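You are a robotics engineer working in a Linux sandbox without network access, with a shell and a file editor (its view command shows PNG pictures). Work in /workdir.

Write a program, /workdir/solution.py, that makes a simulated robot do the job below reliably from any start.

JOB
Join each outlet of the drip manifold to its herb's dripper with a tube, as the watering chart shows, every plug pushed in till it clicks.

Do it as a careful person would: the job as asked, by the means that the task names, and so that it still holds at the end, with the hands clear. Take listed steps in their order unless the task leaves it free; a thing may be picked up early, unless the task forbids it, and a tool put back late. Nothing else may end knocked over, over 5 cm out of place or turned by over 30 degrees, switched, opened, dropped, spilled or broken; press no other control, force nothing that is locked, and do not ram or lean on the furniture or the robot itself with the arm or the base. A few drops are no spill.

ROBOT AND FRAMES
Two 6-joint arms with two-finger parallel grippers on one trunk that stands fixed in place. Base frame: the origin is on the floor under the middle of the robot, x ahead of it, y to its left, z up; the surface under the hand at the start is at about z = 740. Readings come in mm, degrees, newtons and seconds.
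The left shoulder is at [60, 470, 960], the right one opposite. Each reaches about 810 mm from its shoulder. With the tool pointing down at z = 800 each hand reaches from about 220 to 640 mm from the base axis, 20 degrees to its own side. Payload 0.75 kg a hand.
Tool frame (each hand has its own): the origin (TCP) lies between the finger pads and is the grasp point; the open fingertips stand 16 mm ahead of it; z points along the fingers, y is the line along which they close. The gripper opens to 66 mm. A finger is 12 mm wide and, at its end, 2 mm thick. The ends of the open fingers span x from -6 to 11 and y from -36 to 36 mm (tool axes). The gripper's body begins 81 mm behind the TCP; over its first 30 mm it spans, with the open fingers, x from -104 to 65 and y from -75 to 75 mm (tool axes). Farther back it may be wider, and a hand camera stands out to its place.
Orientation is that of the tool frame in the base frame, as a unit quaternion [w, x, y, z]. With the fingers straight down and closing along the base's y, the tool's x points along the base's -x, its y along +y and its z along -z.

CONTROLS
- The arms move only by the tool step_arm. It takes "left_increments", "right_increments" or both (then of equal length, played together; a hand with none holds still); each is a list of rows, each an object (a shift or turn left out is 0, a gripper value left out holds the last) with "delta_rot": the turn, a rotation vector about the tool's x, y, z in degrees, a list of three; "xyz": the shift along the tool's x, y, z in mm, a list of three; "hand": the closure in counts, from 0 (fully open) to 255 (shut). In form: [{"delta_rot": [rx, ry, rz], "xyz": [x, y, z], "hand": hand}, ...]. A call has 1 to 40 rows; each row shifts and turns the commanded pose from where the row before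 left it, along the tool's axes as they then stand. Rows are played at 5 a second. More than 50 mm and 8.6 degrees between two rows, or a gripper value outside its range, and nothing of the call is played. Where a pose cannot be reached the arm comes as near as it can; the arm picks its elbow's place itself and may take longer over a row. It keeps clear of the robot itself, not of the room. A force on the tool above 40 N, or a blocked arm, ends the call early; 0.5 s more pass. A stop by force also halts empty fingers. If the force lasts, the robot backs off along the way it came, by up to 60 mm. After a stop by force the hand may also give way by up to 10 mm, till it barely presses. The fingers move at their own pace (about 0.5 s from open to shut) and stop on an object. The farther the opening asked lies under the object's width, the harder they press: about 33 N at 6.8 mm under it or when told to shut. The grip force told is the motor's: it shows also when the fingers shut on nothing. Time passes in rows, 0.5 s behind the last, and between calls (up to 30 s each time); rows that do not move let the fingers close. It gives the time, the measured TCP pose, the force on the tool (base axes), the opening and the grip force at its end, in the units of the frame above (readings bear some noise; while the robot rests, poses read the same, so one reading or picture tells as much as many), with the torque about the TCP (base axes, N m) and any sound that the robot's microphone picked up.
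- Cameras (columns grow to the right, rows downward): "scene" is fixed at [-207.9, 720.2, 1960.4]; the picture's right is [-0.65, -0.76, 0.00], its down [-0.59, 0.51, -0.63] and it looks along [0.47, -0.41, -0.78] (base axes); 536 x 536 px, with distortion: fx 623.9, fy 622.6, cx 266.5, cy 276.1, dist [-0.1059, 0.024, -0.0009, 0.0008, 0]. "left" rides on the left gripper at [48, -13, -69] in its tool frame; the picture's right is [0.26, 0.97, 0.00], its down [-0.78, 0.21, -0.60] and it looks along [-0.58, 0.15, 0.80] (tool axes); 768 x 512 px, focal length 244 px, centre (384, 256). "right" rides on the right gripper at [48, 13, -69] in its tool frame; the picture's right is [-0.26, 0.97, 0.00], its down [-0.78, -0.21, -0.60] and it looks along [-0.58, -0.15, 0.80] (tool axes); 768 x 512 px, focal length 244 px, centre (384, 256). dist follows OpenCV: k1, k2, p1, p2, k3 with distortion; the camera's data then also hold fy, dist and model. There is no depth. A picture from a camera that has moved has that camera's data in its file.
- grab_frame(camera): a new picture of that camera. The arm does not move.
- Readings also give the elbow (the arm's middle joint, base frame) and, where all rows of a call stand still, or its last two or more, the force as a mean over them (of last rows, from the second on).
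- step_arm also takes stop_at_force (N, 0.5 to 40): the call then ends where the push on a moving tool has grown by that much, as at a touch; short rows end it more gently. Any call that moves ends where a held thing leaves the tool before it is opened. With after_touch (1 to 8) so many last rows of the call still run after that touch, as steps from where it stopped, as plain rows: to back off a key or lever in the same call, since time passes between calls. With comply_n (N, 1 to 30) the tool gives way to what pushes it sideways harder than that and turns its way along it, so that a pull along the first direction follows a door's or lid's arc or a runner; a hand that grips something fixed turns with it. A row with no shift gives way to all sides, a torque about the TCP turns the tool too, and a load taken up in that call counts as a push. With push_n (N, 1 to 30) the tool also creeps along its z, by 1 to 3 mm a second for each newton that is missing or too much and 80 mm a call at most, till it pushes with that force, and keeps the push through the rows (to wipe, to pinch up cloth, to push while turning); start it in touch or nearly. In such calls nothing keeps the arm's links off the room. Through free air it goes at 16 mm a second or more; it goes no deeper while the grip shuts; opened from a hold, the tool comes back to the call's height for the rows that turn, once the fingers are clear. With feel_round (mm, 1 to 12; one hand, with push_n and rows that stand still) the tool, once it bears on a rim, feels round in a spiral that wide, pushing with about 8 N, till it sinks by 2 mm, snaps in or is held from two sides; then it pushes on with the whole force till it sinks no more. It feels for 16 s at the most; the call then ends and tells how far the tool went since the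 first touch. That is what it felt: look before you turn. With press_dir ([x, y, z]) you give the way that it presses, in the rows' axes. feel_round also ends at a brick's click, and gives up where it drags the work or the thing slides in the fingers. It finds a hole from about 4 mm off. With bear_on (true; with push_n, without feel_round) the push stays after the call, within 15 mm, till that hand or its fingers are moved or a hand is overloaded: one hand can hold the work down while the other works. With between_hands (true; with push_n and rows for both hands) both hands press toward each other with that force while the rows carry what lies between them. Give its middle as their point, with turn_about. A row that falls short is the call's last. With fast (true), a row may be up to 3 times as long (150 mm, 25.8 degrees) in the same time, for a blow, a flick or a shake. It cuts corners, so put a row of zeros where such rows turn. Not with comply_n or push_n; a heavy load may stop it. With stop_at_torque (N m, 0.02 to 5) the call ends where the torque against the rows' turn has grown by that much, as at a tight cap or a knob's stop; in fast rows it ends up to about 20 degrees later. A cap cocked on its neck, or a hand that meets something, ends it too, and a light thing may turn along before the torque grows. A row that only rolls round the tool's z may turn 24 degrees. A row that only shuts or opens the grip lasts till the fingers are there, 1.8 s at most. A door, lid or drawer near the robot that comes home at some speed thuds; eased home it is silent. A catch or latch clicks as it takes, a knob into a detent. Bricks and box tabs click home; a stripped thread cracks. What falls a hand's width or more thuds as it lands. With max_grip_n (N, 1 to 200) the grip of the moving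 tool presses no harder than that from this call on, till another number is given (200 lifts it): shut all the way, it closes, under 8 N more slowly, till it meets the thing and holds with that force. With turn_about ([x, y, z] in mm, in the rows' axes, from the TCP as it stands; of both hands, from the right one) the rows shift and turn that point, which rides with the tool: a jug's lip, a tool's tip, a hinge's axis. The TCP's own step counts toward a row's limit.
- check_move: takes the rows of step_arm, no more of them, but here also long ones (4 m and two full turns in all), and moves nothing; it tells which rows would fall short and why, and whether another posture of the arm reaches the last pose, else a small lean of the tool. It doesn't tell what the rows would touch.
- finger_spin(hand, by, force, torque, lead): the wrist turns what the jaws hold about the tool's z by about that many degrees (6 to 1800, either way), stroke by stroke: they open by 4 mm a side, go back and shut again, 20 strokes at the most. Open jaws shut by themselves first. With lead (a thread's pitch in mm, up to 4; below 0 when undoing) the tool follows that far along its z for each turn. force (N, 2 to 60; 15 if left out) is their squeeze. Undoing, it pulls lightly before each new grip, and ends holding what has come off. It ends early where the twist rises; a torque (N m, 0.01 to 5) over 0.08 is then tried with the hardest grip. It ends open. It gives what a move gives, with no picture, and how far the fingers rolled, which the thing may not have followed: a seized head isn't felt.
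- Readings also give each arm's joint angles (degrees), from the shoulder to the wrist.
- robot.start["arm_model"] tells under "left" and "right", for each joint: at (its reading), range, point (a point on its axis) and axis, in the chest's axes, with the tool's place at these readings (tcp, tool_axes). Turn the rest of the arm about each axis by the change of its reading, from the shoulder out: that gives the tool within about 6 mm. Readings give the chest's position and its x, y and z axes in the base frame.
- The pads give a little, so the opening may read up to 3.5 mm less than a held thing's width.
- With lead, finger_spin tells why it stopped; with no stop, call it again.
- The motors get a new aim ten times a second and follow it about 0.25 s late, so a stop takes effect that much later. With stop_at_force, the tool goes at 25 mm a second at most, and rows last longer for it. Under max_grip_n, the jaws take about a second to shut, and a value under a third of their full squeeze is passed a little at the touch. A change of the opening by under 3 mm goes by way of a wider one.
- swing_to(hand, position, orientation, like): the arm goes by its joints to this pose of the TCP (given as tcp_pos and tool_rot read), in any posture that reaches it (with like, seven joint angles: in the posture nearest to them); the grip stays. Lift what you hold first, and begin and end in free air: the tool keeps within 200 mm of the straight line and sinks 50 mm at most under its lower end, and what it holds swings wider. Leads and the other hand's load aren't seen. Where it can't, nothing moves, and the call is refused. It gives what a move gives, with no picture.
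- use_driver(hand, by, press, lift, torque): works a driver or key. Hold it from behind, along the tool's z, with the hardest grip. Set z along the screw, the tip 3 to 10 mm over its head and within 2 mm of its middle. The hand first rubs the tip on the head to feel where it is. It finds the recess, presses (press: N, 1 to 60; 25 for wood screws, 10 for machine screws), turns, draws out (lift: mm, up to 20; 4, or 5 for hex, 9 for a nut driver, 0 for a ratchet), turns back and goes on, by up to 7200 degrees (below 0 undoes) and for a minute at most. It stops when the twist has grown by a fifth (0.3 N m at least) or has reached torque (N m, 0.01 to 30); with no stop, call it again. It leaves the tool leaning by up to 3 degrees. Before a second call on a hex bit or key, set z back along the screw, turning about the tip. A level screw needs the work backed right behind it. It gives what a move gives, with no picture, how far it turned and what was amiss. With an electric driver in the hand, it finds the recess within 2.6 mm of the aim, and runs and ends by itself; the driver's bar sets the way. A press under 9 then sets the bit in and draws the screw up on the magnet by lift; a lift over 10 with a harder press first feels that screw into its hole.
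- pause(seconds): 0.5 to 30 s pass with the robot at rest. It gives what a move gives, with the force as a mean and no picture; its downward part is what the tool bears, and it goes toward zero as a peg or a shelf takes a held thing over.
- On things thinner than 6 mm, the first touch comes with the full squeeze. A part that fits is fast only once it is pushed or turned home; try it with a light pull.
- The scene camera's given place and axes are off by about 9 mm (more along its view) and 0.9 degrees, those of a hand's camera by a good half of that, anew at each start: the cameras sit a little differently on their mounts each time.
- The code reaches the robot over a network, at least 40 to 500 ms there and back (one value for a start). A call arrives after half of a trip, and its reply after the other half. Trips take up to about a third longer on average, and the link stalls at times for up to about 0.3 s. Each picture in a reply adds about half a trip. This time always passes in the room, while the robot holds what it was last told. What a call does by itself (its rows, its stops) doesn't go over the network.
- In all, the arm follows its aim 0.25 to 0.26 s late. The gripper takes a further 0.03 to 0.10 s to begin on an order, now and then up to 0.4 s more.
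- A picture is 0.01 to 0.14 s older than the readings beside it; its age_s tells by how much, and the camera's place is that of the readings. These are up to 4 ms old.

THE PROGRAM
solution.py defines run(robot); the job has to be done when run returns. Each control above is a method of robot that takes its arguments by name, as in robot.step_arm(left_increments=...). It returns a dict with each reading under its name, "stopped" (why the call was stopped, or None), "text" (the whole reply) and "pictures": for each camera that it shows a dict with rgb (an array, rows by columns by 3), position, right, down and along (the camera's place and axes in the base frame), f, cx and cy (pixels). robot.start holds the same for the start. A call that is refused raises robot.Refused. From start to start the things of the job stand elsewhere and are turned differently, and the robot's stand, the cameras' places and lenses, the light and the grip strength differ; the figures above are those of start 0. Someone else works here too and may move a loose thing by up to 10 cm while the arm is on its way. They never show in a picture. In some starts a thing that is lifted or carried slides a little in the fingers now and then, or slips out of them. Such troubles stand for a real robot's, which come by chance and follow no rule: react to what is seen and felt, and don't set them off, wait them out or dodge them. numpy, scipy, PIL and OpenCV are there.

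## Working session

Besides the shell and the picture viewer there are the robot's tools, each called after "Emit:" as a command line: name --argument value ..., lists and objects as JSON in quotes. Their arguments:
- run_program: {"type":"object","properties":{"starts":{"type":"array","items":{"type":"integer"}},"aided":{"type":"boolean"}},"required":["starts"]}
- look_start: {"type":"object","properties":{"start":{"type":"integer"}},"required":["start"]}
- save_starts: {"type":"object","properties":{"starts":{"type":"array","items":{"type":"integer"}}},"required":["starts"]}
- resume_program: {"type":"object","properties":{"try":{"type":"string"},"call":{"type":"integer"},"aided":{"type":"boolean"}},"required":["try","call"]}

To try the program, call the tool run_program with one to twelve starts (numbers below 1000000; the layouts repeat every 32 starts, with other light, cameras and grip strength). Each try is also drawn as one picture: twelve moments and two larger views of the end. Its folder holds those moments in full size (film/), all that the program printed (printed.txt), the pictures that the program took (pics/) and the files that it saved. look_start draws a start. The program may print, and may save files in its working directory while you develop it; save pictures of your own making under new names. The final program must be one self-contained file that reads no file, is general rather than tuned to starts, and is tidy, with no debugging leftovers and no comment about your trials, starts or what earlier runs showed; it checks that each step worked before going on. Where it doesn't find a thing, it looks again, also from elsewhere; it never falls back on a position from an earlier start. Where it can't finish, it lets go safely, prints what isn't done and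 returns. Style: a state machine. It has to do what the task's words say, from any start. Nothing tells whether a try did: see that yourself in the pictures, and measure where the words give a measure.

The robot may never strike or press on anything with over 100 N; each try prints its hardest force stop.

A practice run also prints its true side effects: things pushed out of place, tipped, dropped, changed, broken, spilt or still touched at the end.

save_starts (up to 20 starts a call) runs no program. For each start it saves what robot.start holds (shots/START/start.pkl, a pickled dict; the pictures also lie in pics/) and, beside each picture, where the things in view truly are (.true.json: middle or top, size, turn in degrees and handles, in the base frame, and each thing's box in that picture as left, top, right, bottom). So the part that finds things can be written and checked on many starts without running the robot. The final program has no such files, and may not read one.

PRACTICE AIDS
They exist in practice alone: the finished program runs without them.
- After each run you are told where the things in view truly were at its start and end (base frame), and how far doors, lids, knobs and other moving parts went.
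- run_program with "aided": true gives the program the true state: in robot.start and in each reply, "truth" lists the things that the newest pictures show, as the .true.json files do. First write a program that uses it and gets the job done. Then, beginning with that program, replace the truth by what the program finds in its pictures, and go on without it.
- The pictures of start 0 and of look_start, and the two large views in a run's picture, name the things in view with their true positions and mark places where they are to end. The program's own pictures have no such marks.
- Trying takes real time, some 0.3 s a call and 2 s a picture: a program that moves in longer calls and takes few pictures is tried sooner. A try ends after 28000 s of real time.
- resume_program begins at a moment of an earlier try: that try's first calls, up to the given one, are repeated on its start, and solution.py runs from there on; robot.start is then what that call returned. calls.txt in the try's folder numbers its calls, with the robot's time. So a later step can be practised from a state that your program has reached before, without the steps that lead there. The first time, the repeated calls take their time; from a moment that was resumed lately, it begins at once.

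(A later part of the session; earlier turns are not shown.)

```bash
cd /workdir/dev; sed -n 400,510p src/m_job.py; cat src/z_dev.py; cat mk.sh
```

```text
        pictures = []
        for aside in (30, -30):
            place = np.array([self.outlets.middle[0] - 70, row.middle[1] + arm.sign * aside, row.height + 130])
            self.lead_through([place], -arm.sign * 15, 22)
            pictures.append(arm.look())
        follow_row(pictures, row, [block_fit(picture) for picture in pictures if row is self.outlets])
        return State.RECOVER

    def unplug(self):
        """The loose end of a half-plugged tube may lie out of reach, so the tube is taken by its other plug."""
        arm, row, number = next(end for end in self.ends if end not in self.open_ends)
        seated = Plug(row.sockets()[number] + SEAT_HEIGHT * UP, -UP)
        grip = plug_grip(variant((59, 53, 65, 47), self.repeats))
        azimuth = approach(arm, grip, row, number)
        if azimuth is None:
            raise Setback(f"the {arm.side} hand does not get at {row.name} {number + 1}")
        park(arm.partner)
        arm.open_to(row.finger_room)
        high = [upright(grip, place, azimuth, 45) for place in self.way_to_socket(arm, row, number)[:-1]]
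        low = [upright(grip, seated.middle + rise * UP - back * heading(azimuth), azimuth)
               for rise, back in ((50, 75), (12, 40))]
        arm.move(*(arm.eased(*pose) for pose in high + low), step=25)
        seen = sight_plug(arm, seated, 25)[1]
        seated.middle[:2] = seen.middle[:2]
        arm.settle(*upright(grip, seated.middle, azimuth), tolerance=2, step=10)
        expected = seated.seen_from(*arm.pose).between_pads()
        arm.open_to(0)
        arm.relax()
        arm.load, arm.by_plug = replace(expected, quality=0), True
        if not (arm.holds and pull_up(arm) and arm.holds):
            arm.load = None
            raise Setback("the plug does not come out")
        row.taken.discard(number)
        arm.move(*(arm.eased(*upright(grip, seated.middle + rise * UP - back * heading(azimuth), azimuth, pitch))
                   for rise, back, pitch in ((150, 10, 50), (330, 60, 35))), step=20)
        self.require_hold(arm)
        arm.load = plug_in_hand(arm.look(), arm.load)
        self.repeats = 0
        return self.next_step()

    def park_empty_hands(self):
        for arm in self.arms:
            if not arm.holds:
                arm.open_to(max(arm.opening, 27))
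                park(arm)

    def recover(self):
        """Hands without a hold get out of the way. A step that keeps failing is begun with a new grip."""
        self.left.rest(1)
        self.park_empty_hands()
        state = self.next_step()
        if self.repeats <= MOST_REPEATS:
            return state
        self.repeats = 0
        if state is State.CARRY:
            return State.PRESENT if self.half_done else State.SWAP
        return State.LET_GO

    def lay_down(self, arm):
        """Lays a free tube out on the hand's own side, or the end of a plugged one before the manifold."""
        if self.half_done:
            x, y = self.outlets.middle[0] - 100, self.outlets.middle[1] + 40 * arm.sign
            way = [((x, y, 940), 60, 20), ((x, y, 815), 80, 0)]
        else:
            y = self.drippers.middle[1] + 320 * arm.sign
            way = [((330, y, 1150), 25, 30), ((520, y, 980), 15, 25), ((335, y, 805), 15, 0)]
        arm.move(*(inward_pose(arm, *stop) for stop in way), step=25)

    def let_go(self):
        """Lays down what the hands hold, to begin this tube anew or to leave it undone."""
        try:
            self.park_empty_hands()
            if len(self.loaded) == 2:
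                self.swap()
            for arm in self.loaded:
                self.lay_down(arm)
        finally:
            for arm in self.loaded:
                arm.open_to(30)
        self.park_empty_hands()
        if self.setbacks >= MOST_SETBACKS:
            if self.outlet is None:
                return State.DONE
            self.abandoned.add(self.outlet)
            self.outlet = None
        return self.next_step()

    def check(self):
        """Looks whether a socket has come free again, and leaves the hands clear."""
        self.checks += 1
        x, y = self.outlets.middle
        pictures = []
        for arm in self.arms:
            park(arm.partner)
            arm.open_to(FULL_OPENING)
            arm.move(inward_pose(arm, (x - 115, y + 70 * arm.sign, 950), 20, 30))
            pictures.append(arm.look())
        park(self.right)
        freed = [(row, number) for row in self.rows for picture in pictures
                 for number, _ in sightings(picture, row, 5)
                 if number in row.taken and not any(sits_in(each, row.sockets()[number]) for each in pictures)]
        for row, number in freed:
            row.taken.discard(number)
        return State.CHOOSE if freed else State.DONE


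def run(robot):
    Job(robot).run()


# ---- development wrapper (not part of the final program)
import pickle, traceback, sys, time as _time
np.set_printoptions(precision=1, suppress=True, linewidth=200)
RESUME = None
STOP_CALL, STOP_SETBACKS, STOP_TUBES, EXPERIMENTS, TROUBLE = 800, 7, 3, 5, True
_EXP = [0]
_OUT = open('out.txt', 'w'); _LOG = []; _N = [0, 0, 0.0]; _T0 = _time.time()
def say(*a): _OUT.write(' '.join(map(str, a)) + '\n'); _OUT.flush()
_print = print
def print(*a): _print(f'[{_N[0]}]', *a); say('!!', *a)
class _Proxy:
    def __init__(s, r): s.r, s.start, s.Refused, s.truth = r, r.start, r.Refused, None
    def __getattr__(s, n):
        f = getattr(s.r, n)
        def g(**k):
            r = f(**k); _N[0] += 1
            if n == 'grab_frame':
                _N[1] += 1; s.truth = r.get('truth')
            else:
                s.last = r; _N[2] = r['time']; t = f'{_N[0]} t={r["time"]:.0f}'
                for side in ('left', 'right'):
                    if side + '_increments' in k:
                        t += f" {side[0]}{len(k[side + '_increments'])} {np.array(r[side + '_tcp_pos']).round().astype(int)} F={np.array(r[side + '_wrist_force']).round().astype(int)} w={r[side + '_gripper_width']}"
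                extra = [l for l in r['text'].split('\n') if not l.startswith(('time', 'left_', 'right_', 'chest', 'left joints', 'right joints'))]
                say(t, *extra)
                if r.get('heard') and 'snap' not in str(r['heard']): _print(f"[{_N[0]}] heard", r.get('heard'))
            return r
        return g
def _plain(v):
    if isinstance(v, Plug): return ('Plug', v.__dict__)
    return v
def _rich(v):
    return Plug(**v[1]) if isinstance(v, tuple) and v and isinstance(v[0], str) else v
def _state(job):
    d = {k: v for k, v in job.__dict__.items() if k not in ('robot', 'advance', 'left', 'right', 'arms', 'rows', 'outlets', 'drippers')}
    return dict(job={k: _plain(v) for k, v in d.items()}, arms={a.side: {k: _plain(v) for k, v in a.__dict__.items() if k not in ('robot', 'partner')} for a in job.arms},
                rows=[(r.middle, r.azimuth, set(r.taken)) for r in job.rows])
def _restore(job, d):
    for k, v in d['job'].items(): setattr(job, k, _rich(v))
    for a in job.arms: a.__dict__.update({k: _rich(v) for k, v in d['arms'][a.side].items()})
    for r, v in zip(job.rows, d['rows']): r.middle, r.azimuth, r.taken = v
def _spy(name, fmt, owner=None):
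    f = getattr(owner, name) if owner else globals()[name]
    def g(*a, **k):
        r = f(*a, **k)
        try: say('   ', name, fmt(r, *a, **k))
        except Exception as e: say('    spy failed', name, repr(e))
        return r
    if owner: setattr(owner, name, g)
    else: globals()[name] = g
_pl = lambda p: f'{p.middle} {np.round(p.axis * 100).astype(int)} q={p.quality:.2f}'
_spy('plugs_in_air', lambda r, *a: '; '.join(map(_pl, r)) + ' exp ' + _pl(a[1]))
_spy('merged', lambda r, *a: _pl(r))
_spy('plug_in_hand', lambda r, *a: ' exp '.join(f'{r.middle} pitch {r.pitch:.0f} q={r.quality:.2f}' for r in (r, a[1])))
_TOP = []
_spy('socket_top', lambda r, *a: _TOP.insert(0, r) or f'{r} moved {r - a[2]}')
_spy('follow_row', lambda r, *a: f'{a[1].middle} {a[1].azimuth:.1f}')
_spy('plugs_on_table', lambda r, *a: '; '.join(map(_pl, r)))
_spy('best_pick', lambda r, *a: f'{_pl(r.plug)} -> {r.point} tail {r.tail} open {r.opening} cost {r.cost:.1f} z {np.round(r.axes[:, 2] * 100)}' if r else 'none', Job)
_spy('calibrate_joints', lambda r, *a: ' '.join(str(x.offsets) for x in a[0]) + ' ' + ' '.join(f'{x.middle} {x.azimuth:.0f}' for x in a[1:3]))
_spy('adjust', lambda r, *a: f'n={len(r)} med={np.median(r):.2f} p80={np.percentile(r, 80):.2f}')
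_spy('match_labels', lambda r, *a: r)
_spy('settle', lambda r, *a, **k: a[0].position - a[1], Arm)
def _tip(a): return (a.load.carried_by(*a.pose).along(STEM_TIP) - _TOP[0]) @ about_z(azimuth_of(a.axes[:, 2]))
_spy('sightings', lambda r, *a: f'{a[1].name} {[n for n, _ in r]}')
_spy('sits_in', lambda r, *a: f'{a[1]} {r}')
def run(robot):
    rb = _Proxy(robot); job = Job(rb); state = State.SURVEY; states = {}
    look = Arm.look
    def look2(s):
        p = look(s); say(f'{_N[0]} PIC {_N[1] - 1} {s.side}', *[(*map(int, t['centre']), t['tilt']) for t in rb.truth or [] if t['name'] == 'tube plug' and t['centre'][2] > 845])
        _LOG.append(dict(call=_N[0], side=s.side, joints=p.joints, opening=p.opening, focal=p.focal, centre=p.centre, truth=rb.truth)); return p
    Arm.look = look2
    import os, re
    number = int(re.findall(r'start(\d+)', os.getcwd() + ' start99')[0]); say('cwd', os.getcwd())
    rng = np.random.default_rng(int(abs(robot.start['left_tcp_pos'][0]) * 10))
    bear = Arm.bear_down
    def bear2(a, rest, depth, wiggle=0.0):
        if not _TOP: return bear(a, rest, depth, wiggle)
        t0, c0 = _tip(a), a.clicked; bear(a, rest, depth, wiggle)
        say('    BEAR', a.side[0], 'd' if _TOP[0][2] > 805 else 'o', f'{depth:.0f} {wiggle}', 'snap' if a.clicked and not c0 else '----', 'before', t0, 'after', _tip(a), 'F', rb.last[a.side + '_wrist_force'], a.load.middle, round(a.load.pitch), 'az', round(azimuth_of(a.axes[:, 2])))
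    Arm.bear_down = bear2
    push = push_home
    def push2(a, top, az):
        a.clicked = False; _EXP[0] += 1
        for i in range(EXPERIMENTS if _EXP[0] <= 2 else 0):
            off = heading(rng.uniform(0, 360)) * rng.uniform(1.0, 5.0)
            try: rest, height = touch_down(a, top + off, az)
            except Setback: say('EXP no rest'); continue
            t1 = _tip(a); a.bear_down(rest, height + 11); t2 = _tip(a)
            p = a.look(); true = min((t for t in rb.truth or [] if t['name'] == 'tube plug'), key=lambda t: norm(np.array(t['centre']) - top), default={})
            try: new = plug_in_hand(p, a.load)
            except Setback: new = a.load
            say('EXP', a.side[0], 'd' if top[2] > 805 else 'o', 'off', off @ about_z(az), 't1', t1, 't2', t2, 'click', a.clicked, 'true', true.get('centre'), true.get('tilt'), true.get('yaw'), 'dpitch', round(new.pitch - a.load.pitch), 'az', round(az))
            a.relax()
            if a.clicked: return
            a.bear_down(a.joints.copy(), -12)
            if abs(new.pitch - a.load.pitch) > 6: a.load = new
        push(a, top, az)
    globals()['push_home'] = push2
    def slip(a):
        load = a.load; say('FORCED SLIP', a.side); _print(f'[{_N[0]}] forced slip', a.side)
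        a.open_to(30); a.rest(1); a.open_to(0); a.load = load
    done = set()
    def trouble(state):
        count = len(job.outlets.taken)
        if not TROUBLE or job.outlet is None or not job.open_ends: return
        if 'half' not in done and count >= 1 and job.half_done and state is State.PRESENT and job.loaded:
            done.add('half'); slip(job.loaded[0])
        elif 'whole' not in done and count >= 2 and not job.half_done and state is State.TAKE and job.loaded and number % 2:
            done.add('whole'); slip(job.loaded[0])
        elif 'moved' not in done and count >= 2 and not job.half_done and state is State.CARRY and not number % 2:
            done.add('moved'); job.drippers.middle = job.drippers.middle + [-12, 22]; _print(f'[{_N[0]}] forced shift')
    if RESUME:
        name, d = pickle.load(open(f'/workdir/runs/{RESUME[0]}/log.pkl', 'rb'))[1][RESUME[1]]
        _restore(job, d); state = State[name]; _N[0] = RESUME[1]
    advance = job.advance
    def advance2(state):
        if _N[0] > STOP_CALL or job.setbacks > STOP_SETBACKS or (STOP_TUBES < 6 and len(job.outlets.taken) >= STOP_TUBES): _print('dev stop'); return State.DONE
        trouble(state)
        states[_N[0]] = (state.name, pickle.loads(pickle.dumps(_state(job))))
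        say(f'== {state.name} call {_N[0]} outlet {job.outlet} real {_time.time() - _T0:.0f}'); return advance(state)
    job.advance = advance2
    try:
        job.run(state)
    except Exception:
        say(traceback.format_exc()); _print(traceback.format_exc()[-600:])
    states[10 ** 6] = ('DONE', _state(job))
    _print('taken', sorted(job.outlets.taken), sorted(job.drippers.taken), f'calls {_N[0]} pics {_N[1]} t {_N[2]:.0f} real {_time.time() - _T0:.0f}')
    pickle.dump((_LOG, states), open('log.pkl', 'wb'))
#!/bin/bash
# mk.sh [final | RUN CALL]
cd /workdir
if [ "$1" = final ]; then cat dev/src/[a-y]_*.py > solution.py
else cat dev/src/[a-z]_*.py > solution.py; [ -n "$1" ] && sed -i "s/^RESUME = None/RESUME = ('$1', $2)/" solution.py; fi
python -m py_compile solution.py && wc -l solution.py
```

```bash
cd /workdir/dev; cat src/e_plugs.py src/h_rows.py
```

```text
# ------------------------------------------------------------------------------------- plugs

PLUG_RADIUS, PLUG_LENGTH = 7.0, 24.0
STEM_LENGTH, BOOT_LENGTH, TUBE_RADIUS = 10.0, 8.0, 3.0
GRIP_POINT = np.array([PAD_MIDDLE, 0, 4.0])


@dataclass
class Plug:
    """The middle of a plug's orange body, and the direction from its tube to its stem."""
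    middle: np.ndarray
    axis: np.ndarray
    quality: float = 1.0

    def along(self, distance):
        return self.middle + distance * self.axis

    @property
    def pitch(self):
        """Of a plug in the tool frame: the pitch of the fingers at which it stands upright."""
        return float(np.degrees(np.arctan2(self.axis[0], self.axis[2])))

    def seen_from(self, position, axes):
        return Plug(axes.T @ (self.middle - position), axes.T @ self.axis, self.quality)

    def between_pads(self):
        """Of a plug in the tool frame: as it sits once the fingers have shut on it."""
        return Plug(self.middle * [1, 0, 1], unit(self.axis * [1, 0, 1]))

    def carried_by(self, position, axes):
        return Plug(position + axes @ self.middle, axes @ self.axis, self.quality)


def vividness(rgb):
    """How pure an orange this is. Glare makes the plugs paler, and overexposure a pale yellow."""
    level = rgb[..., 0]
    chroma, clipped = level - rgb[..., 2], ramp(level, 238, 252)
    hue = (rgb[..., 1] - rgb[..., 2]) / np.maximum(chroma, 1)
    purity = (chroma - 18 * clipped) / (np.minimum(level, 180) + 12 - 125 * clipped)
    return (np.clip(purity, 0, 0.8) * ramp(level, 18, 34)
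            * ramp(hue, 0.26, 0.36) * ramp(hue - 0.8 * clipped, 0.72, 0.62))


def orange(rgb):
    return ramp(vividness(rgb), 0.3, 0.48)


def darkness(image):
    """How much darker than their surroundings the narrow things in a flattened picture are."""
    grey = cv2.GaussianBlur(image.mean(2), (0, 0), 1)
    return 1 - grey / (cv2.morphologyEx(grey, cv2.MORPH_CLOSE, np.ones((21, 21))) + 1)


def orange_spots(picture, least, floors=(0.39,)):
    """The pixels of each patch that is more vivid than one of the floors."""
    image, spots = vividness(cv2.GaussianBlur(picture.rgb, (0, 0), 0.8)), []
    for floor in floors:
        mask = (image > floor).astype(np.uint8)
        for operation in (cv2.MORPH_CLOSE, cv2.MORPH_OPEN):
            mask = cv2.morphologyEx(mask, operation, np.ones((3, 3), np.uint8))
        _, labels, stats, _ = cv2.connectedComponentsWithStats(mask, connectivity=4)
        spots += [np.argwhere(labels[y:y + h, x:x + w] == i)[:, ::-1] + [x, y]
                  for i, (x, y, w, h, area) in enumerate(stats) if i and area >= least]
    return spots


def body_outline(plug, picture):
    """Pixels along the outline of the plug's orange: side, stem end, side, tube end.

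    An end face that does not face down shines grey when seen at a low angle, and is then left out.
    """
    sight = picture.position - plug.middle
    height = sight @ plug.axis
    toward = sight - height * plug.axis
    grazing = np.arccos(min(PLUG_RADIUS / norm(toward), 0.9))
    toward = unit(toward)
    aside = np.cross(plug.axis, toward)
    half, line, arc = PLUG_LENGTH / 2, np.linspace(-0.85, 0.85, 9), np.linspace(-0.8, 0.8, 9)

    def rim(end):
        faces_camera = height * end > half + 0.3 * norm(sight) * (end * plug.axis[2] > -0.4)
        return np.pi - arc * (np.pi - grazing) if faces_camera else arc * grazing

    angles = np.r_[np.full(9, -grazing), rim(1), np.full(9, grazing), rim(-1)[::-1]]
    heights = half * np.r_[line, np.ones(9), -line, -np.ones(9)]
    return picture.project(plug.middle + heights[:, None] * plug.axis + PLUG_RADIUS
                           * (np.cos(angles)[:, None] * toward + np.sin(angles)[:, None] * aside))


def body_edges(plug, picture, window, blocked):
    """Where the orange ends, across each pixel of the outline: edges, normals and weights.

    Where it fades out slowly, that is glare on the plug and counts for little.
    """
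    outline = body_outline(plug, picture)
    normals = unit(np.gradient(outline.reshape(4, 9, 2), axis=1).reshape(-1, 2)[:, ::-1] * [1, -1])
    normals *= np.sign(((outline - outline.mean(0)) * normals).sum(1))[:, None]
    steps = np.arange(-window - 3, window + 3.01, 0.5)
    colours = sample(picture.rgb, outline[:, None] + steps[:, None] * normals[:, None])
    likeness = ramp(vividness(colours), 0.15, 0.65)
    places = np.arange(6, len(steps) - 6)
    drop = sum(likeness[:, places - k] - likeness[:, places + k] for k in (1, 2, 4, 6)) / 4
    change = np.linalg.norm(colours[:, places + 1] - colours[:, places - 1], axis=2)
    best = (drop * (change + 10) * (1 - 0.2 * np.abs(steps[places]) / window)).argmax(1)
    each = np.arange(len(outline))
    near = colours[each[:, None], places[best][:, None] + np.arange(-5, 6)]
    contrast = near[:, 0] - near[:, -1]
    inside = ((near - near[:, -1:]) * contrast[:, None]).sum(2) / ((contrast ** 2).sum(1) + 1)[:, None]
    offset = steps[places[best]] + 0.5 * (np.clip(inside, 0, 1).sum(1) - 5.5)
    edges = outline + offset[:, None] * normals
    across = sample(picture.rgb, edges[:, None] + np.array([-3, -1, 1, 3])[:, None] * normals[:, None])
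    sharpness = (np.linalg.norm(across[:, 2] - across[:, 1], axis=1)
                 / (np.linalg.norm(across[:, 3] - across[:, 0], axis=1) + 1))
    paler = across[:, 3].min(1) > across[:, 0].min(1) + 40
    glare = paler * ramp(sharpness, 0.62, 0.45)
    return edges, normals, (ramp(drop[each, best], 0.15, 0.4) * (1 - 0.9 * glare)
                            * picture.shows(edges, blocked, 1))


def fit_plug(guess, pictures, stiffness, windows=(6, 3, 2), blocked=(1, -1)):
    """The pose of the plug that best explains its outline in the pictures.

    stiffness(plug) gives further residuals for what is known beforehand; blocked names the
    fingers that can hide the plug. The quality is the share of the outline that was found.
    """
    first = unit(np.cross(guess.axis, np.eye(3)[np.abs(guess.axis).argmin()]))
    leans = np.radians([first, np.cross(guess.axis, first)])

    def posed(values):
        return Plug(guess.middle + values[:3], unit(guess.axis + values[3:] @ leans))

    values = np.zeros(5)
    for window in windows:
        found = [body_edges(posed(values), picture, window, blocked) for picture in pictures]

        def residuals(trial):
            plug = posed(trial)
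            return np.concatenate([2 * weights * ((body_outline(plug, picture) - edges) * normals).sum(1)
                                   for picture, (edges, normals, weights) in zip(pictures, found)]
                                  + [stiffness(plug)])

        fit = least_squares(residuals, values, loss="soft_l1", max_nfev=15, xtol=1e-3, ftol=1e-3)
        values = fit.x
    weights = np.concatenate([weights for _, _, weights in found])
    plug = posed(values)
    slack = max(2.5, 1.4 * pictures[0].focal / norm(plug.middle - pictures[0].position))
    plug.quality = float(((weights > 0.5) & (np.abs(fit.fun[:len(weights)]) < slack)).mean())
    return plug


def lying_plugs(picture, around, reach):
    """Rough poses of the level plug bodies near a place; each may point either way."""
    half = int(reach) + 22
    origin = around - [half, half, 0]
    image, shown = picture.flatten(origin, [1, 0, 0], [0, 1, 0], 2 * half + 1, 2 * half + 1)
    colour = cv2.morphologyEx(orange(image) * shown.astype(np.float32), cv2.MORPH_CLOSE, np.ones((3, 3)))
    y, x = np.mgrid[-22:23, -22:23]
    azimuths, scores = np.arange(0, 180, 10), []
    for cos, sin, _ in map(heading, azimuths):
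        along, aside = np.abs(x * cos + y * sin), np.abs(y * cos - x * sin)
        body, ends, sides = (part / part.sum() for part in ((along < 12) & (aside < 6.5),
                                                            (np.abs(along - 18) < 3) & (aside < 6),
                                                            (along < 12) & (np.abs(aside - 9.5) < 1.5)))
        scores.append(cv2.filter2D(colour, -1, body - 0.6 * ends - 0.5 * sides))
    score, best = np.max(scores, 0), np.argmax(scores, 0)
    peaks = np.argwhere((score > 0.45) & (score == cv2.dilate(score, np.ones((13, 13)))))
    return [Plug(origin + [x, y, 0], heading(azimuths[best[y, x]]), score[y, x]) for y, x in peaks]


def tube_likeness(picture, plug):
    """How unbroken a dark line leaves the plug at its tube end."""
    aside = unit(np.cross(plug.middle - picture.position, plug.axis))
    image, _ = picture.flatten(plug.middle - 25 * aside, -plug.axis, aside, 60, 51)
    along = np.arange(16.0, 44.0)
    lines = [np.c_[along, 25 + shift + slope * (along - 12) + bend * (along - 12) ** 2]
             for shift in (-1, 0, 1) for slope in (-0.15, 0, 0.15) for bend in np.linspace(-0.008, 0.008, 7)]
    dark = sample(darkness(image), np.array(lines))
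    return (dark.mean(1) + dark[:, :7].mean(1) + np.percentile(dark, 10, axis=1)).max() / 3


def plugs_on_table(picture, around=None, reach=np.inf):
    """The plugs that lie on the table; if a place is given, those within reach of it."""
    height = TABLE_Z + PLUG_RADIUS
    guesses, plugs = [], []
    for pixels in orange_spots(picture, 15):
        points = picture.at_height(pixels, height)
        middle, size = points.mean(0), np.ptp(points, axis=0).max()
        if (size < 80 and norm(middle - picture.position) < 480
                and (around is None or norm(middle - around) < reach + size / 2)):
            guesses += lying_plugs(picture, middle, size / 2)
    for guess in sorted(guesses, key=lambda guess: -guess.quality):
        if all(norm(guess.middle - plug.middle) > 12 for plug in plugs):
            body = fit_plug(guess, [picture], lambda plug: [2 * (plug.middle[2] - height),
                                                            80 * plug.axis[2]], (4, 3, 2))
            behind, ahead = (tube_likeness(picture, Plug(body.middle, way * body.axis)) for way in (1, -1))
            if body.quality > 0.45 and max(behind, ahead) > 0.25:
                sureness = ramp(abs(behind - ahead), -0.05, 0.15)
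                plugs.append(Plug(body.middle, body.axis * (1 if behind > ahead else -1),
                                  body.quality * sureness))
    return plugs


def plugs_in_air(picture, expected, reach):
    """The plugs within reach of the expected one that point about as it does, the likeliest first."""
    guesses = [expected]
    for pixels in orange_spots(picture, 60, (0.39, 0.6)):
        rays = picture.ray(pixels)
        sight = unit(rays.mean(0))
        endwise = sight @ expected.axis
        sidewise = (1 - endwise ** 2) ** 0.5
        longest = np.linalg.eigh(np.cov(rays.T))[1][:, -1]
        distance = (PLUG_LENGTH * sidewise + 1.2 * PLUG_RADIUS * abs(endwise)) / np.ptp(rays @ longest)
        axis = endwise * sight + sidewise * longest * np.sign(longest @ expected.axis)
        guess = Plug(picture.position + distance * sight,
                     axis if angle_between(axis, expected.axis) < 70 else expected.axis)
        if norm(guess.middle - expected.middle) < reach + 0.25 * distance:
            guesses.append(guess)
    plugs = [fit_plug(guess, [picture], lambda plug: 6 * (plug.axis - expected.axis)) for guess in guesses]
    return sorted((plug for plug in plugs if plug.quality > 0.42 and norm(plug.middle - expected.middle) < reach),
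                  key=lambda plug: norm(plug.middle - expected.middle) / reach - 3 * plug.quality)


def sight_plug(arm, expected, reach):
    """A view of the hanging plug: the place of the camera, and the plug as seen from there."""
    for _ in range(2):
        picture = arm.look()
        found = plugs_in_air(picture, expected, reach)
        if found:
            return picture.position, found[0]
        arm.rest(1)
    raise Setback("the hanging plug is not seen")


def still_plug(arm, expected, reach):
    """The hanging plug once it has stopped swinging."""
    before = None
    for _ in range(10):
        picture = arm.look()
        plug = next(iter(plugs_in_air(picture, expected, reach)), None)
        if plug and before and angle_between(plug.middle - picture.position, before.middle - picture.position) < 0.6:
            return plug
        before = plug
        arm.rest(0.5 if plug else 2)
    raise Setback("the hanging plug does not come to rest")


def merged(views):
    """One plug from several views, the nearest last; each tells far more across its line of sight than along it."""
    def blend(vectors, trust):
        sights = [unit(plug.middle - camera) for camera, plug in views]
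        weights = [np.eye(3) - (1 - trust) * np.outer(sight, sight) for sight in sights]
        weights[-1] *= 4
        return np.linalg.solve(sum(weights), sum(map(np.matmul, weights, vectors)))

    return Plug(blend([plug.middle for _, plug in views], 0.025),
                unit(blend([plug.axis for _, plug in views], 0.08)))


def plug_in_hand(picture, expected):
    """The pose in the tool frame of the plug between the shut fingers; it may have slid or turned."""
    pose = picture.tool_position, picture.tool_axes
    near_finger = (1 if picture.arm.mount[0][1] > 0 else -1,)

    def fitted(guess, windows, trust):
        def flat_between_pads(plug):
            own = plug.seen_from(*pose)
            return np.r_[5 * own.middle[1], 150 * own.axis[1], 60 * trust * (own.axis - guess.axis),
                         trust * (own.middle - guess.middle)]

        return fit_plug(guess.carried_by(*pose), [picture], flat_between_pads, windows,
                        near_finger).seen_from(*pose)

    plug = fitted(expected, (5, 3, 2), 0.25)
    if min(plug.quality, expected.quality) < 0.45:
        moved = max((fitted(Plug(GRIP_POINT + about_y(pivot) @ (expected.along(slide) - GRIP_POINT),
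                                 about_y(pivot) @ expected.axis), (10, 5, 3, 2), 0.1)
                     for pivot in (0, 22, -22, 44, -44) for slide in (0, -7, 7)), key=lambda plug: plug.quality)
        plug = moved if moved.quality > plug.quality + 0.05 else plug
    if plug.quality < 0.35:
        raise Setback("the plug is not clearly seen between the fingers")
    if norm(plug.middle - expected.middle) < 2.5 and angle_between(plug.axis, expected.axis) < 6:
        return Plug((plug.middle + expected.middle) / 2, unit(plug.axis + expected.axis), plug.quality)
    return plug


# --------------------------------------------------------------------- keeping track of a row

SEAT_HEIGHT = PLUG_LENGTH / 2
BLOCK_HALF_LENGTH, BLOCK_TOP = 107.0, 775.0


def green(rgb):
    return ramp((rgb[..., 1] - rgb[..., 0]) / (rgb[..., 1] + 12), 0.08, 0.2)


def block_fit(picture):
    """A measure of how well a pose of the manifold suits the ends of its green block in the picture."""
    greenness = (2 * green(cv2.GaussianBlur(picture.rgb, (0, 0), 1)) - 1) * (1 - picture.finger_mask())
    ends = np.array([[end * (BLOCK_HALF_LENGTH + beyond), -ahead, BLOCK_TOP] for end in (-1, 1)
                     for beyond in (-28, -21, -14, -7, 7, 14, 21, 28) for ahead in (0, 12, 22, 32)])
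    on_block = np.sign(BLOCK_HALF_LENGTH - np.abs(ends[:, 0]))

    def fit(middle, azimuth):
        pixels = picture.project(np.r_[middle, 0] + ends @ about_z(azimuth).T)
        inside = ((pixels > 0) & (pixels < picture.size - 1)).all(1)
        return 5 * (sample(greenness, pixels) * on_block * inside).mean()

    return fit


def follow_row(pictures, row, further_fits=()):
    """Moves the row to where the pictures show its sockets, free or plugged."""
    steps = (np.arange(6) - 2.5) * row.spacing
    free = [top[:2] for picture in pictures
            for score, top in find_sockets(picture, row, row.middle, (150, 130 + steps[-1])) if score > 0.35]
    plugged = [picture.at_height(pixels.mean(0), row.height + SEAT_HEIGHT)[:2]
               for picture in pictures for pixels in orange_spots(picture, 60)]
    marks = [np.reshape(plugged if number in row.taken else free, (-1, 2)) for number in range(6)]
    slack = np.array([10.0 if number in row.taken else 5.0 for number in range(6)])

    def agreement(middle, azimuth):
        tops = middle + steps[:, None] * heading(azimuth)[:2]
        gaps = np.array([np.linalg.norm(own - top, axis=1).min(initial=99) for own, top in zip(marks, tops)])
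        return (ramp(gaps / slack, 2, 0.6).sum() + sum(fit(middle, azimuth) for fit in further_fits)
                - 0.6 * ramp(norm(middle - row.middle), 8, 24) - abs(azimuth - row.azimuth) / 60)

    poses = [(row.middle, row.azimuth)]
    for first, second in combinations(range(6), 2):
        for a, b in product(marks[first], marks[second]):
            azimuth = azimuth_of(b - a)
            if abs(norm(b - a) - (steps[second] - steps[first])) < 8 and abs(azimuth + 90) < 50:
                middle = (a + b - (steps[first] + steps[second]) * heading(azimuth)[:2]) / 2
                poses.append((middle, azimuth))
    scores = np.array([agreement(*pose) for pose in poses])
    best = 0 if scores[0] > scores.max() - 0.4 else scores.argmax()
    rival = max((score for score, (middle, _) in zip(scores, poses) if norm(middle - poses[best][0]) > 20),
                default=0)
    if scores[best] < max(3.5, rival + 0.8):
        raise Setback(f"the {row.name}s are not clearly in sight")
    row.middle, row.azimuth = poses[best]


def socket_top(pictures, row, expected, tolerance):
    """The top of the free socket near the expected place, from the pictures that show it."""
    seen = []
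    for picture in pictures:
        hits = find_sockets(picture, row, expected, (tolerance, tolerance), 0.5)
        if hits and hits[0][0] > 0.32:
            seen.append((picture, picture.project(hits[0][1])))
    if not seen or seen[-1][0] is not pictures[-1]:
        raise Moved(f"the {row.name} is not where it was")
    return least_squares(lambda top: np.r_[np.concatenate([picture.project(top) - pixel
                                                           for picture, pixel in seen]),
                                           1.2 * (top[2] - row.height)], expected, loss="soft_l1").x


def sits_in(picture, top):
    """Whether the picture shows a plug pushed fully into the socket that has this top."""
    seated = Plug(top + SEAT_HEIGHT * UP, -UP)
    plug = fit_plug(seated, [picture], lambda plug: np.r_[0.4 * (plug.middle - seated.middle)[:2],
                                                          60 * plug.axis[:2]], (5, 3, 2))
    return plug.quality > 0.5 and norm(plug.middle - seated.middle) < 5
```

```bash
cd /workdir/dev; diff src_030/k_poses.py src/k_poses.py; diff src_030/m_job.py src/m_job.py | head -300
```

```text
74,75c74,75
< GRIP_PITCHES, TUBE_PITCH, TAKING_OPENING = (57, 50, 65, 44, 72), 85, 44.0
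< FACING_AZIMUTHS = np.array([85, 77, 93, 68, 102])
---
> GRIP_PITCHES, TUBE_PITCH, TAKING_OPENING = (47, 53, 59, 65, 71), 85, 44.0
> LEEWAY = np.array([0, -8, 8, -17, 17])
156c156,158
< STEM_TIP = PLUG_LENGTH / 2 + STEM_LENGTH
---
> STEM_TIP, HOVER = PLUG_LENGTH / 2 + STEM_LENGTH, 2.5
> PECKS = ((0, 0, 0), (0, 0, 0), (1.6, 0, 0), (-1.6, 0, 0), (0, 1.6, 0), (0, -1.6, 0))
> PUSHES = ((14, 0), (20, 0), (26, 0), (26, 0.8), (34, 0.8))
164c166
<     if row.pitches[0] < grip.pitch < row.pitches[1] and lowest_finger_point < SEAT_HEIGHT - 0.5 and off_the_pads < 11.5:
---
>     if 28 < grip.pitch < 78 and lowest_finger_point < SEAT_HEIGHT - 0.5 and off_the_pads < 11.5:
182,188c184,193
< def set_stem_on(arm, top, azimuth):
<     """Lowers the stem onto the middle of a socket's top, correcting the aim on the way."""
<     for tolerance in (1.8, 2.5, 3.5):
<         for height in (12, 7, 3):
<             arm.move(pose_over(arm, top, azimuth, height), step=6)
<         if norm((stem_tip(arm) - top)[:2]) < tolerance:
<             arm.move(pose_over(arm, top, azimuth, -4), step=3, touching=True)
---
> def hover_over(arm, point, azimuth):
>     """Brings the stem's tip to rest where the shoulder can lower it onto this point.
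> 
>     The joints move in small jerks, so that can take several tries.
>     """
>     for height, tolerance in ((11, 0), (6, 0), *((HOVER, miss) for miss in (1, 1, 1.2, 1.2, 1.5, 1.5, 2.5))):
>         slope = arm.sinking() * [1, 1, 0]
>         arm.move(pose_over(arm, point - (HOVER + 0.5) * slope, azimuth, height), step=6)
>         tip = stem_tip(arm) - point
>         if norm((tip + (tip[2] + 0.5) * slope)[:2]) < tolerance:
193,194c198,203
< def push_home(arm, top, azimuth):
<     """Feels the stem into the socket's hole and pushes till the plug clicks.
---
> def touch_down(arm, point, azimuth):
>     """Sets the stem lightly on this point; gives the joint readings and the height that it came from."""
>     hover_over(arm, point, azimuth)
>     rest, height = arm.joints.copy(), stem_tip(arm)[2] - point[2]
>     arm.bear_down(rest, height + 6)
>     return rest, height
196,198c205,207
<     A stem that sticks in the hole gets harder pushes. They are aimed a little inward, since the
<     soft arm also pushes outward when told to push down.
<     """
---
> 
> def push_home(arm, top, azimuth):
>     """Taps on the socket till the stem sinks into its hole, then pushes ever harder till the plug clicks."""
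200,202c209,214
<     set_stem_on(arm, top, azimuth)
<     play({arm: [{}] * 8}, press_dir=(arm.axes.T @ -UP).tolist(), push_n=15, feel_round=6)
<     for depth in (22, 36):
---
>     for peck in PECKS:
>         rest, height = touch_down(arm, top + about_z(azimuth) @ peck, azimuth)
>         if stem_tip(arm)[2] < top[2] - 2:
>             break
>         arm.relax()
>     for depth, wiggle in PUSHES:
204,206c216,218
<         if not arm.clicked and norm(tip[:2]) < 7.5 and -14 < tip[2] < -4:
<             step = depth / 5 * arm.axes.T @ unit(0.4 * unit((arm.shoulder - top) * [1, 1, 0]) - UP)
<             play({arm: [{"xyz": (way * step).tolist()} for way in [1] * 5 + [0] * 4 + [-1] * 5]})
---
>         if not arm.clicked and norm(tip[:2]) < 6 and -14 < tip[2] < -2:
>             arm.bear_down(rest, height + depth, wiggle)
>     arm.relax()
209c221
<         arm.move(shifted(arm.pose, (top[2] + 25 - stem_tip(arm)[2]) * UP), step=8)
---
>         pull_up(arm)
210a223,234
> 
> 
> def pull_up(arm):
>     """Draws the held plug up out of its socket, pulling ever harder; tells whether it has come."""
>     rest, level = arm.joints.copy(), arm.position[2]
>     for depth, wiggle in ((14, 0), (18, 0.8), (26, 0.8)):
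>         arm.bear_down(rest, -depth, wiggle)
>         if arm.position[2] > level + 11:
>             arm.move((arm.position + 15 * UP, arm.axes), step=10)
>             return True
>     arm.relax()
>     return False
6a7
> APPROACHES = ((70, 25), (35, 80), (90, 45), (10, 55))
18a20
>     UNPLUG = auto()
71,72c73,74
<     def open_ends(self):
<         """Hand, row and number for each of the tube's sockets that is still to be plugged, in order."""
---
>     def ends(self):
>         """Hand, row and number for each of the tube's sockets, in the order of work."""
74c76
<         ends = ((self.right if dripper >= self.split else self.left, self.drippers, dripper),
---
>         return ((self.right if dripper >= self.split else self.left, self.drippers, dripper),
76c78,81
<         return [(arm, row, number) for arm, row, number in ends if number not in row.taken]
---
> 
>     @property
>     def open_ends(self):
>         return [(arm, row, number) for arm, row, number in self.ends if number not in row.taken]
116c121
<             return State.FETCH
---
>             return State.UNPLUG if self.half_done else State.FETCH
170c175
<                    is not None for number in range(6) for pitch in (50, 60))
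---
>                    is not None for number in range(6) for pitch in (57, 67))
184c189
<         """What speaks against a pick beyond its own cost: extra steps, failures there, the wrong tube."""
---
>         """What speaks against a pick beyond its own cost: extra steps, failures there, a long reach."""
187,192c192
<         if not self.half_done:
<             return 2 * (not suited) + 2.5 * failures + max(pick.point[0] - 400, 0) / 400
<         away = norm(pick.plug.middle[:2] - self.drippers.sockets()[self.links[self.outlet], :2])
<         if away > 330 or pick.by_plug != (arm is self.inserter):
<             return np.inf
<         return 3 * (not suited) + 2.5 * failures + abs(pick.plug.middle[1] - self.outlets.middle[1]) / 25
---
>         return 2 * (not suited) + 2.5 * failures + max(pick.point[0] - 400, 0) / 400
205c205
<                      if pick.cost < np.inf and can_pick(picture.arm, pick, obstacles)), None)
---
>                      if can_pick(picture.arm, pick, obstacles)), None)
209,212c209,210
<         helper = self.inserter.partner
<         places = [(helper, TABLE_VIEWS), (helper, MIDDLE_VIEWS), (self.inserter, TABLE_VIEWS), (self.inserter, MIDDLE_VIEWS)]
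<         if self.half_done:
<             places = [(self.inserter, MIDDLE_VIEWS), (helper, MIDDLE_VIEWS)]
---
>         places = [(arm, view) for arm in (self.inserter.partner, self.inserter)
>                   for view in TABLE_VIEWS[arm.side] + MIDDLE_VIEWS[arm.side]]
214c212
<         for looks, (arm, view) in enumerate((arm, view) for arm, views in places for view in views[arm.side]):
---
>         for looks, (arm, view) in enumerate(places):
230c228
<         for gap, reach in ((90, 60), (30, 12)):
---
>         for gap, reach in ((90, 60), (30, 22)):
242,245c240,241
<         lift = [pick.pose(40), arm.eased(*shifted(pick.pose(0), [-20, 0, 150 if self.half_done else 200]))]
<         if not self.half_done:
<             lift.append(inward_pose(arm, (330, pick.point[1], 1170), 25, 10 if pick.by_plug else 30))
<         arm.move(*lift, step=30)
---
>         arm.move(pick.pose(40), arm.eased(*shifted(pick.pose(0), [-20, 0, 200])),
>                  inward_pose(arm, (330, pick.point[1], 1170), 25, 10 if pick.by_plug else 30), step=30)
264c260
<                                            for aside in (0, 30, 60) for azimuth in -giver.sign * FACING_AZIMUTHS))
---
>                                            for aside in (0, 30, 60) for azimuth in -giver.sign * (85 + LEEWAY)))
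286c282,283
<             sights = [plug.middle - picture.position for plug in plugs if plug.quality > 0.6]
---
>             sights = [plug.middle - picture.position for plug in plugs
>                       if plug.quality > 0.7 and plug.axis[2] < -0.65]
297c294,295
<         azimuths = -arm.sign * FACING_AZIMUTHS
---
>         ahead, aside = (85, 70) if self.half_done else variant(APPROACHES, self.repeats)
>         azimuths, sides = (-arm.sign * (azimuth + LEEWAY) for azimuth in (ahead, aside))
301d298
<             sides = -arm.sign * np.array([70, 80, 90] if self.half_done else [120, 110, 130, 100])
307c304,306
<                 grips = [grip for grip in map(plug_grip, GRIP_PITCHES) if self.suits(arm, grip, True)]
---
>                 best = 58 if self.half_done else 70 if self.repeats else 64
>                 grips = map(plug_grip, sorted(GRIP_PITCHES, key=lambda pitch: abs(pitch - best)))
>                 grips = [grip for grip in grips if self.suits(arm, grip, True)]
323,325c322,323
<     def way_to_socket(self):
<         """Places from the front of the table to near the next socket, round the tubes that are plugged in."""
<         arm, row, number = self.open_ends[0]
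---
>     def way_to_socket(self, arm, row, number):
>         """Places from the front of the table to near a socket, round the tubes that are plugged in."""
347c345,346
<             self.lead_through(self.way_to_socket()[::-1], azimuth_of(self.inserter.axes[:, 2]), 45)
---
>             way = self.way_to_socket(*self.open_ends[0])
>             self.lead_through(way[::-1], azimuth_of(self.inserter.axes[:, 2]), 45)
361,362c360,361
<         arm, row, _ = self.open_ends[0]
<         azimuth, way = self.inserting_azimuth(), self.way_to_socket()
---
>         arm, row, number = self.open_ends[0]
>         azimuth, way = self.inserting_azimuth(), self.way_to_socket(arm, row, number)
407a407,438
> 
>     def unplug(self):
>         """The loose end of a half-plugged tube may lie out of reach, so the tube is taken by its other plug."""
>         arm, row, number = next(end for end in self.ends if end not in self.open_ends)
>         seated = Plug(row.sockets()[number] + SEAT_HEIGHT * UP, -UP)
>         grip = plug_grip(variant((59, 53, 65, 47), self.repeats))
>         azimuth = approach(arm, grip, row, number)
>         if azimuth is None:
>             raise Setback(f"the {arm.side} hand does not get at {row.name} {number + 1}")
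>         park(arm.partner)
>         arm.open_to(row.finger_room)
>         high = [upright(grip, place, azimuth, 45) for place in self.way_to_socket(arm, row, number)[:-1]]
>         low = [upright(grip, seated.middle + rise * UP - back * heading(azimuth), azimuth)
>                for rise, back in ((50, 75), (12, 40))]
>         arm.move(*(arm.eased(*pose) for pose in high + low), step=25)
>         seen = sight_plug(arm, seated, 25)[1]
>         seated.middle[:2] = seen.middle[:2]
>         arm.settle(*upright(grip, seated.middle, azimuth), tolerance=2, step=10)
>         expected = seated.seen_from(*arm.pose).between_pads()
>         arm.open_to(0)
>         arm.relax()
>         arm.load, arm.by_plug = replace(expected, quality=0), True
>         if not (arm.holds and pull_up(arm) and arm.holds):
>             arm.load = None
>             raise Setback("the plug does not come out")
>         row.taken.discard(number)
>         arm.move(*(arm.eased(*upright(grip, seated.middle + rise * UP - back * heading(azimuth), azimuth, pitch))
>                    for rise, back, pitch in ((150, 10, 50), (330, 60, 35))), step=20)
>         self.require_hold(arm)
>         arm.load = plug_in_hand(arm.look(), arm.load)
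>         self.repeats = 0
>         return self.next_step()
```

```bash
cd /workdir; ls runs | sed 's/_start.*//' | uniq -c | tail -12; for d in runs/030_*; do echo "$(basename $d): $(tail -1 $d/printed.txt)"; done; cat runs/030_*/printed.txt | sed 's/^\[[0-9]*\] //' | grep -v '^taken' | sort | uniq -c | sort -rn
```

```text
      5 024
      2 025
      1 026
      1 027
      1 028
     12 029
     12 030
      2 031
      1 032
      3 033
      3 034
     12 035
030_start0: taken [2, 5] [3, 4] calls 446 pics 130 t 767 real 1701
030_start13: taken [0, 1, 2, 3, 4, 5] [0, 1, 2, 3, 4, 5] calls 640 pics 186 t 893 real 2422
030_start15: taken [0, 2, 3, 4, 5] [1, 2, 3, 4, 5] calls 801 pics 238 t 1223 real 3121
030_start16: taken [0, 1, 2, 3, 4, 5] [0, 1, 2, 3, 4, 5] calls 437 pics 125 t 627 real 1469
030_start17: taken [0, 1, 2, 3, 4, 5] [0, 1, 2, 3, 4, 5] calls 606 pics 168 t 1118 real 2855
030_start18: taken [0, 1, 2, 3, 4, 5] [0, 1, 2, 3, 4, 5] calls 448 pics 125 t 668 real 1628
030_start19: taken [0, 1, 2, 3, 4, 5] [0, 1, 2, 3, 4, 5] calls 663 pics 190 t 932 real 2550
030_start2: taken [0, 1, 2, 3, 4, 5] [0, 1, 2, 3, 4, 5] calls 549 pics 154 t 846 real 2226
030_start20: taken [0, 1, 2, 3, 4, 5] [0, 1, 2, 3, 4, 5] calls 779 pics 234 t 1245 real 3512
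030_start21: taken [0, 1, 2, 3, 4, 5] [0, 1, 2, 3, 4, 5] calls 422 pics 119 t 602 real 1425
030_start22: taken [0, 1, 2, 3, 4, 5] [0, 1, 2, 3, 4, 5] calls 605 pics 162 t 1039 real 2485
030_start5: taken [0, 1, 2, 3, 4, 5] [0, 1, 2, 3, 4, 5] calls 503 pics 144 t 702 real 1893
     24 TAKE: the hanging plug is not seen
     17 INSERT: the plug has not clicked
      6 TAKE: the plug does not come between the fingers
      6 INSERT: the plug does not get to its dripper as it sits in the right hand
      4 TAKE: two tubes hang from the hand
      4 INSERT: the plug does not get to its outlet as it sits in the left hand
      4 INSERT: the plug does not get to its dripper as it sits in the left hand
      3 TAKE: the plug sits badly between the fingers
      3 FETCH: the tube is not where it was
      2 dev stop
      2 TAKE: the hanging plug does not come to rest
      2 Not done: outlet 2 is not joined to its dripper.
      2 FETCH: no tube is found that can be gripped
      1 heard thud
      1 heard pop
      1 TAKE: the left hand does not get at the hanging plug
      1 TAKE: the fingers have not shut on the plug
      1 TAKE: no hanging plug is found
      1 TAKE: a move was stopped: stopped in row 4 (left hand): the held thing left the tool; the commanded pose is now the measured one
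      1 SWAP: a move was stopped: stopped in row 19 (right hand): the held thing left the tool; the commanded pose is now the measured one
      1 SURVEY: a word of the chart is hidden
      1 Not done: outlet 5 is not joined to its dripper.
      1 Not done: outlet 4 is not joined to its dripper.
      1 Not done: outlet 1 is not joined to its dripper.
      1 FETCH: the right arm does not reach [ 647. -268.  755.]
      1 FETCH: the right arm does not reach [ 626. -301.  754.]
      1 FETCH: the fingers have not shut on one tube
```

```bash
cd /workdir; cat runs/035_*/printed.txt | sed 's/^\[[0-9]*\] //' | grep -v '^taken' | cut -c1-120| sort | uniq -c | sort -rn | head -30; grep -h -B3 -A3 -i "felt\|feel" runs/030_start3/out.txt | cut -c1-260 | head -60
```

```text
     54 INSERT: the plug has not clicked
     11 TAKE: no hanging plug is found
     10 TAKE: the hanging plug is not seen
      9 dev stop
      9 Not done: outlet 4 is not joined to its dripper.
      9 Not done: outlet 2 is not joined to its dripper.
      9 Not done: outlet 1 is not joined to its dripper.
      9 INSERT: the dripper is not where it was
      6 Not done: outlet 5 is not joined to its dripper.
      6 INSERT: the plug does not get to its dripper as it sits in the right hand
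      5 Not done: outlet 3 is not joined to its dripper.
      4 forced shift
      4 TAKE: the fingers have not shut on the plug
      3 on.py", line 1613, in run
      3 TAKE: the hanging plug does not come to rest
      3 TAKE: the fingers have not shut on the tube
      3 Not done: outlet 6 is not joined to its dripper.
      3 IndexError: list index out of range
      3   File "solution.py", line 2197, in advance2
      3   File "solution.py", line 1858, in take
      3   File "solution.py", line 1618, in advance
      3     state = self.advance(state)
      3     say(f'== {state.name} call {_N[0]} outlet {job.outlet} real {_time.time() - _T0:.0f}'); return advance(state)
      3     return getattr(self, state.name.lower())()
      3     giver = self.loaded[0]
      3            ~~~~~~~~~~~~~~~~~~~~~~~~~~~~~~~~~^^
      3             ~~~~~~~~~~~^^^
      3                                                                                                    ~~~~~~~^^^^^^^
      3 
      2 heard thud, thudgrep: runs/030_start3/out.txt: No such file or directory
```

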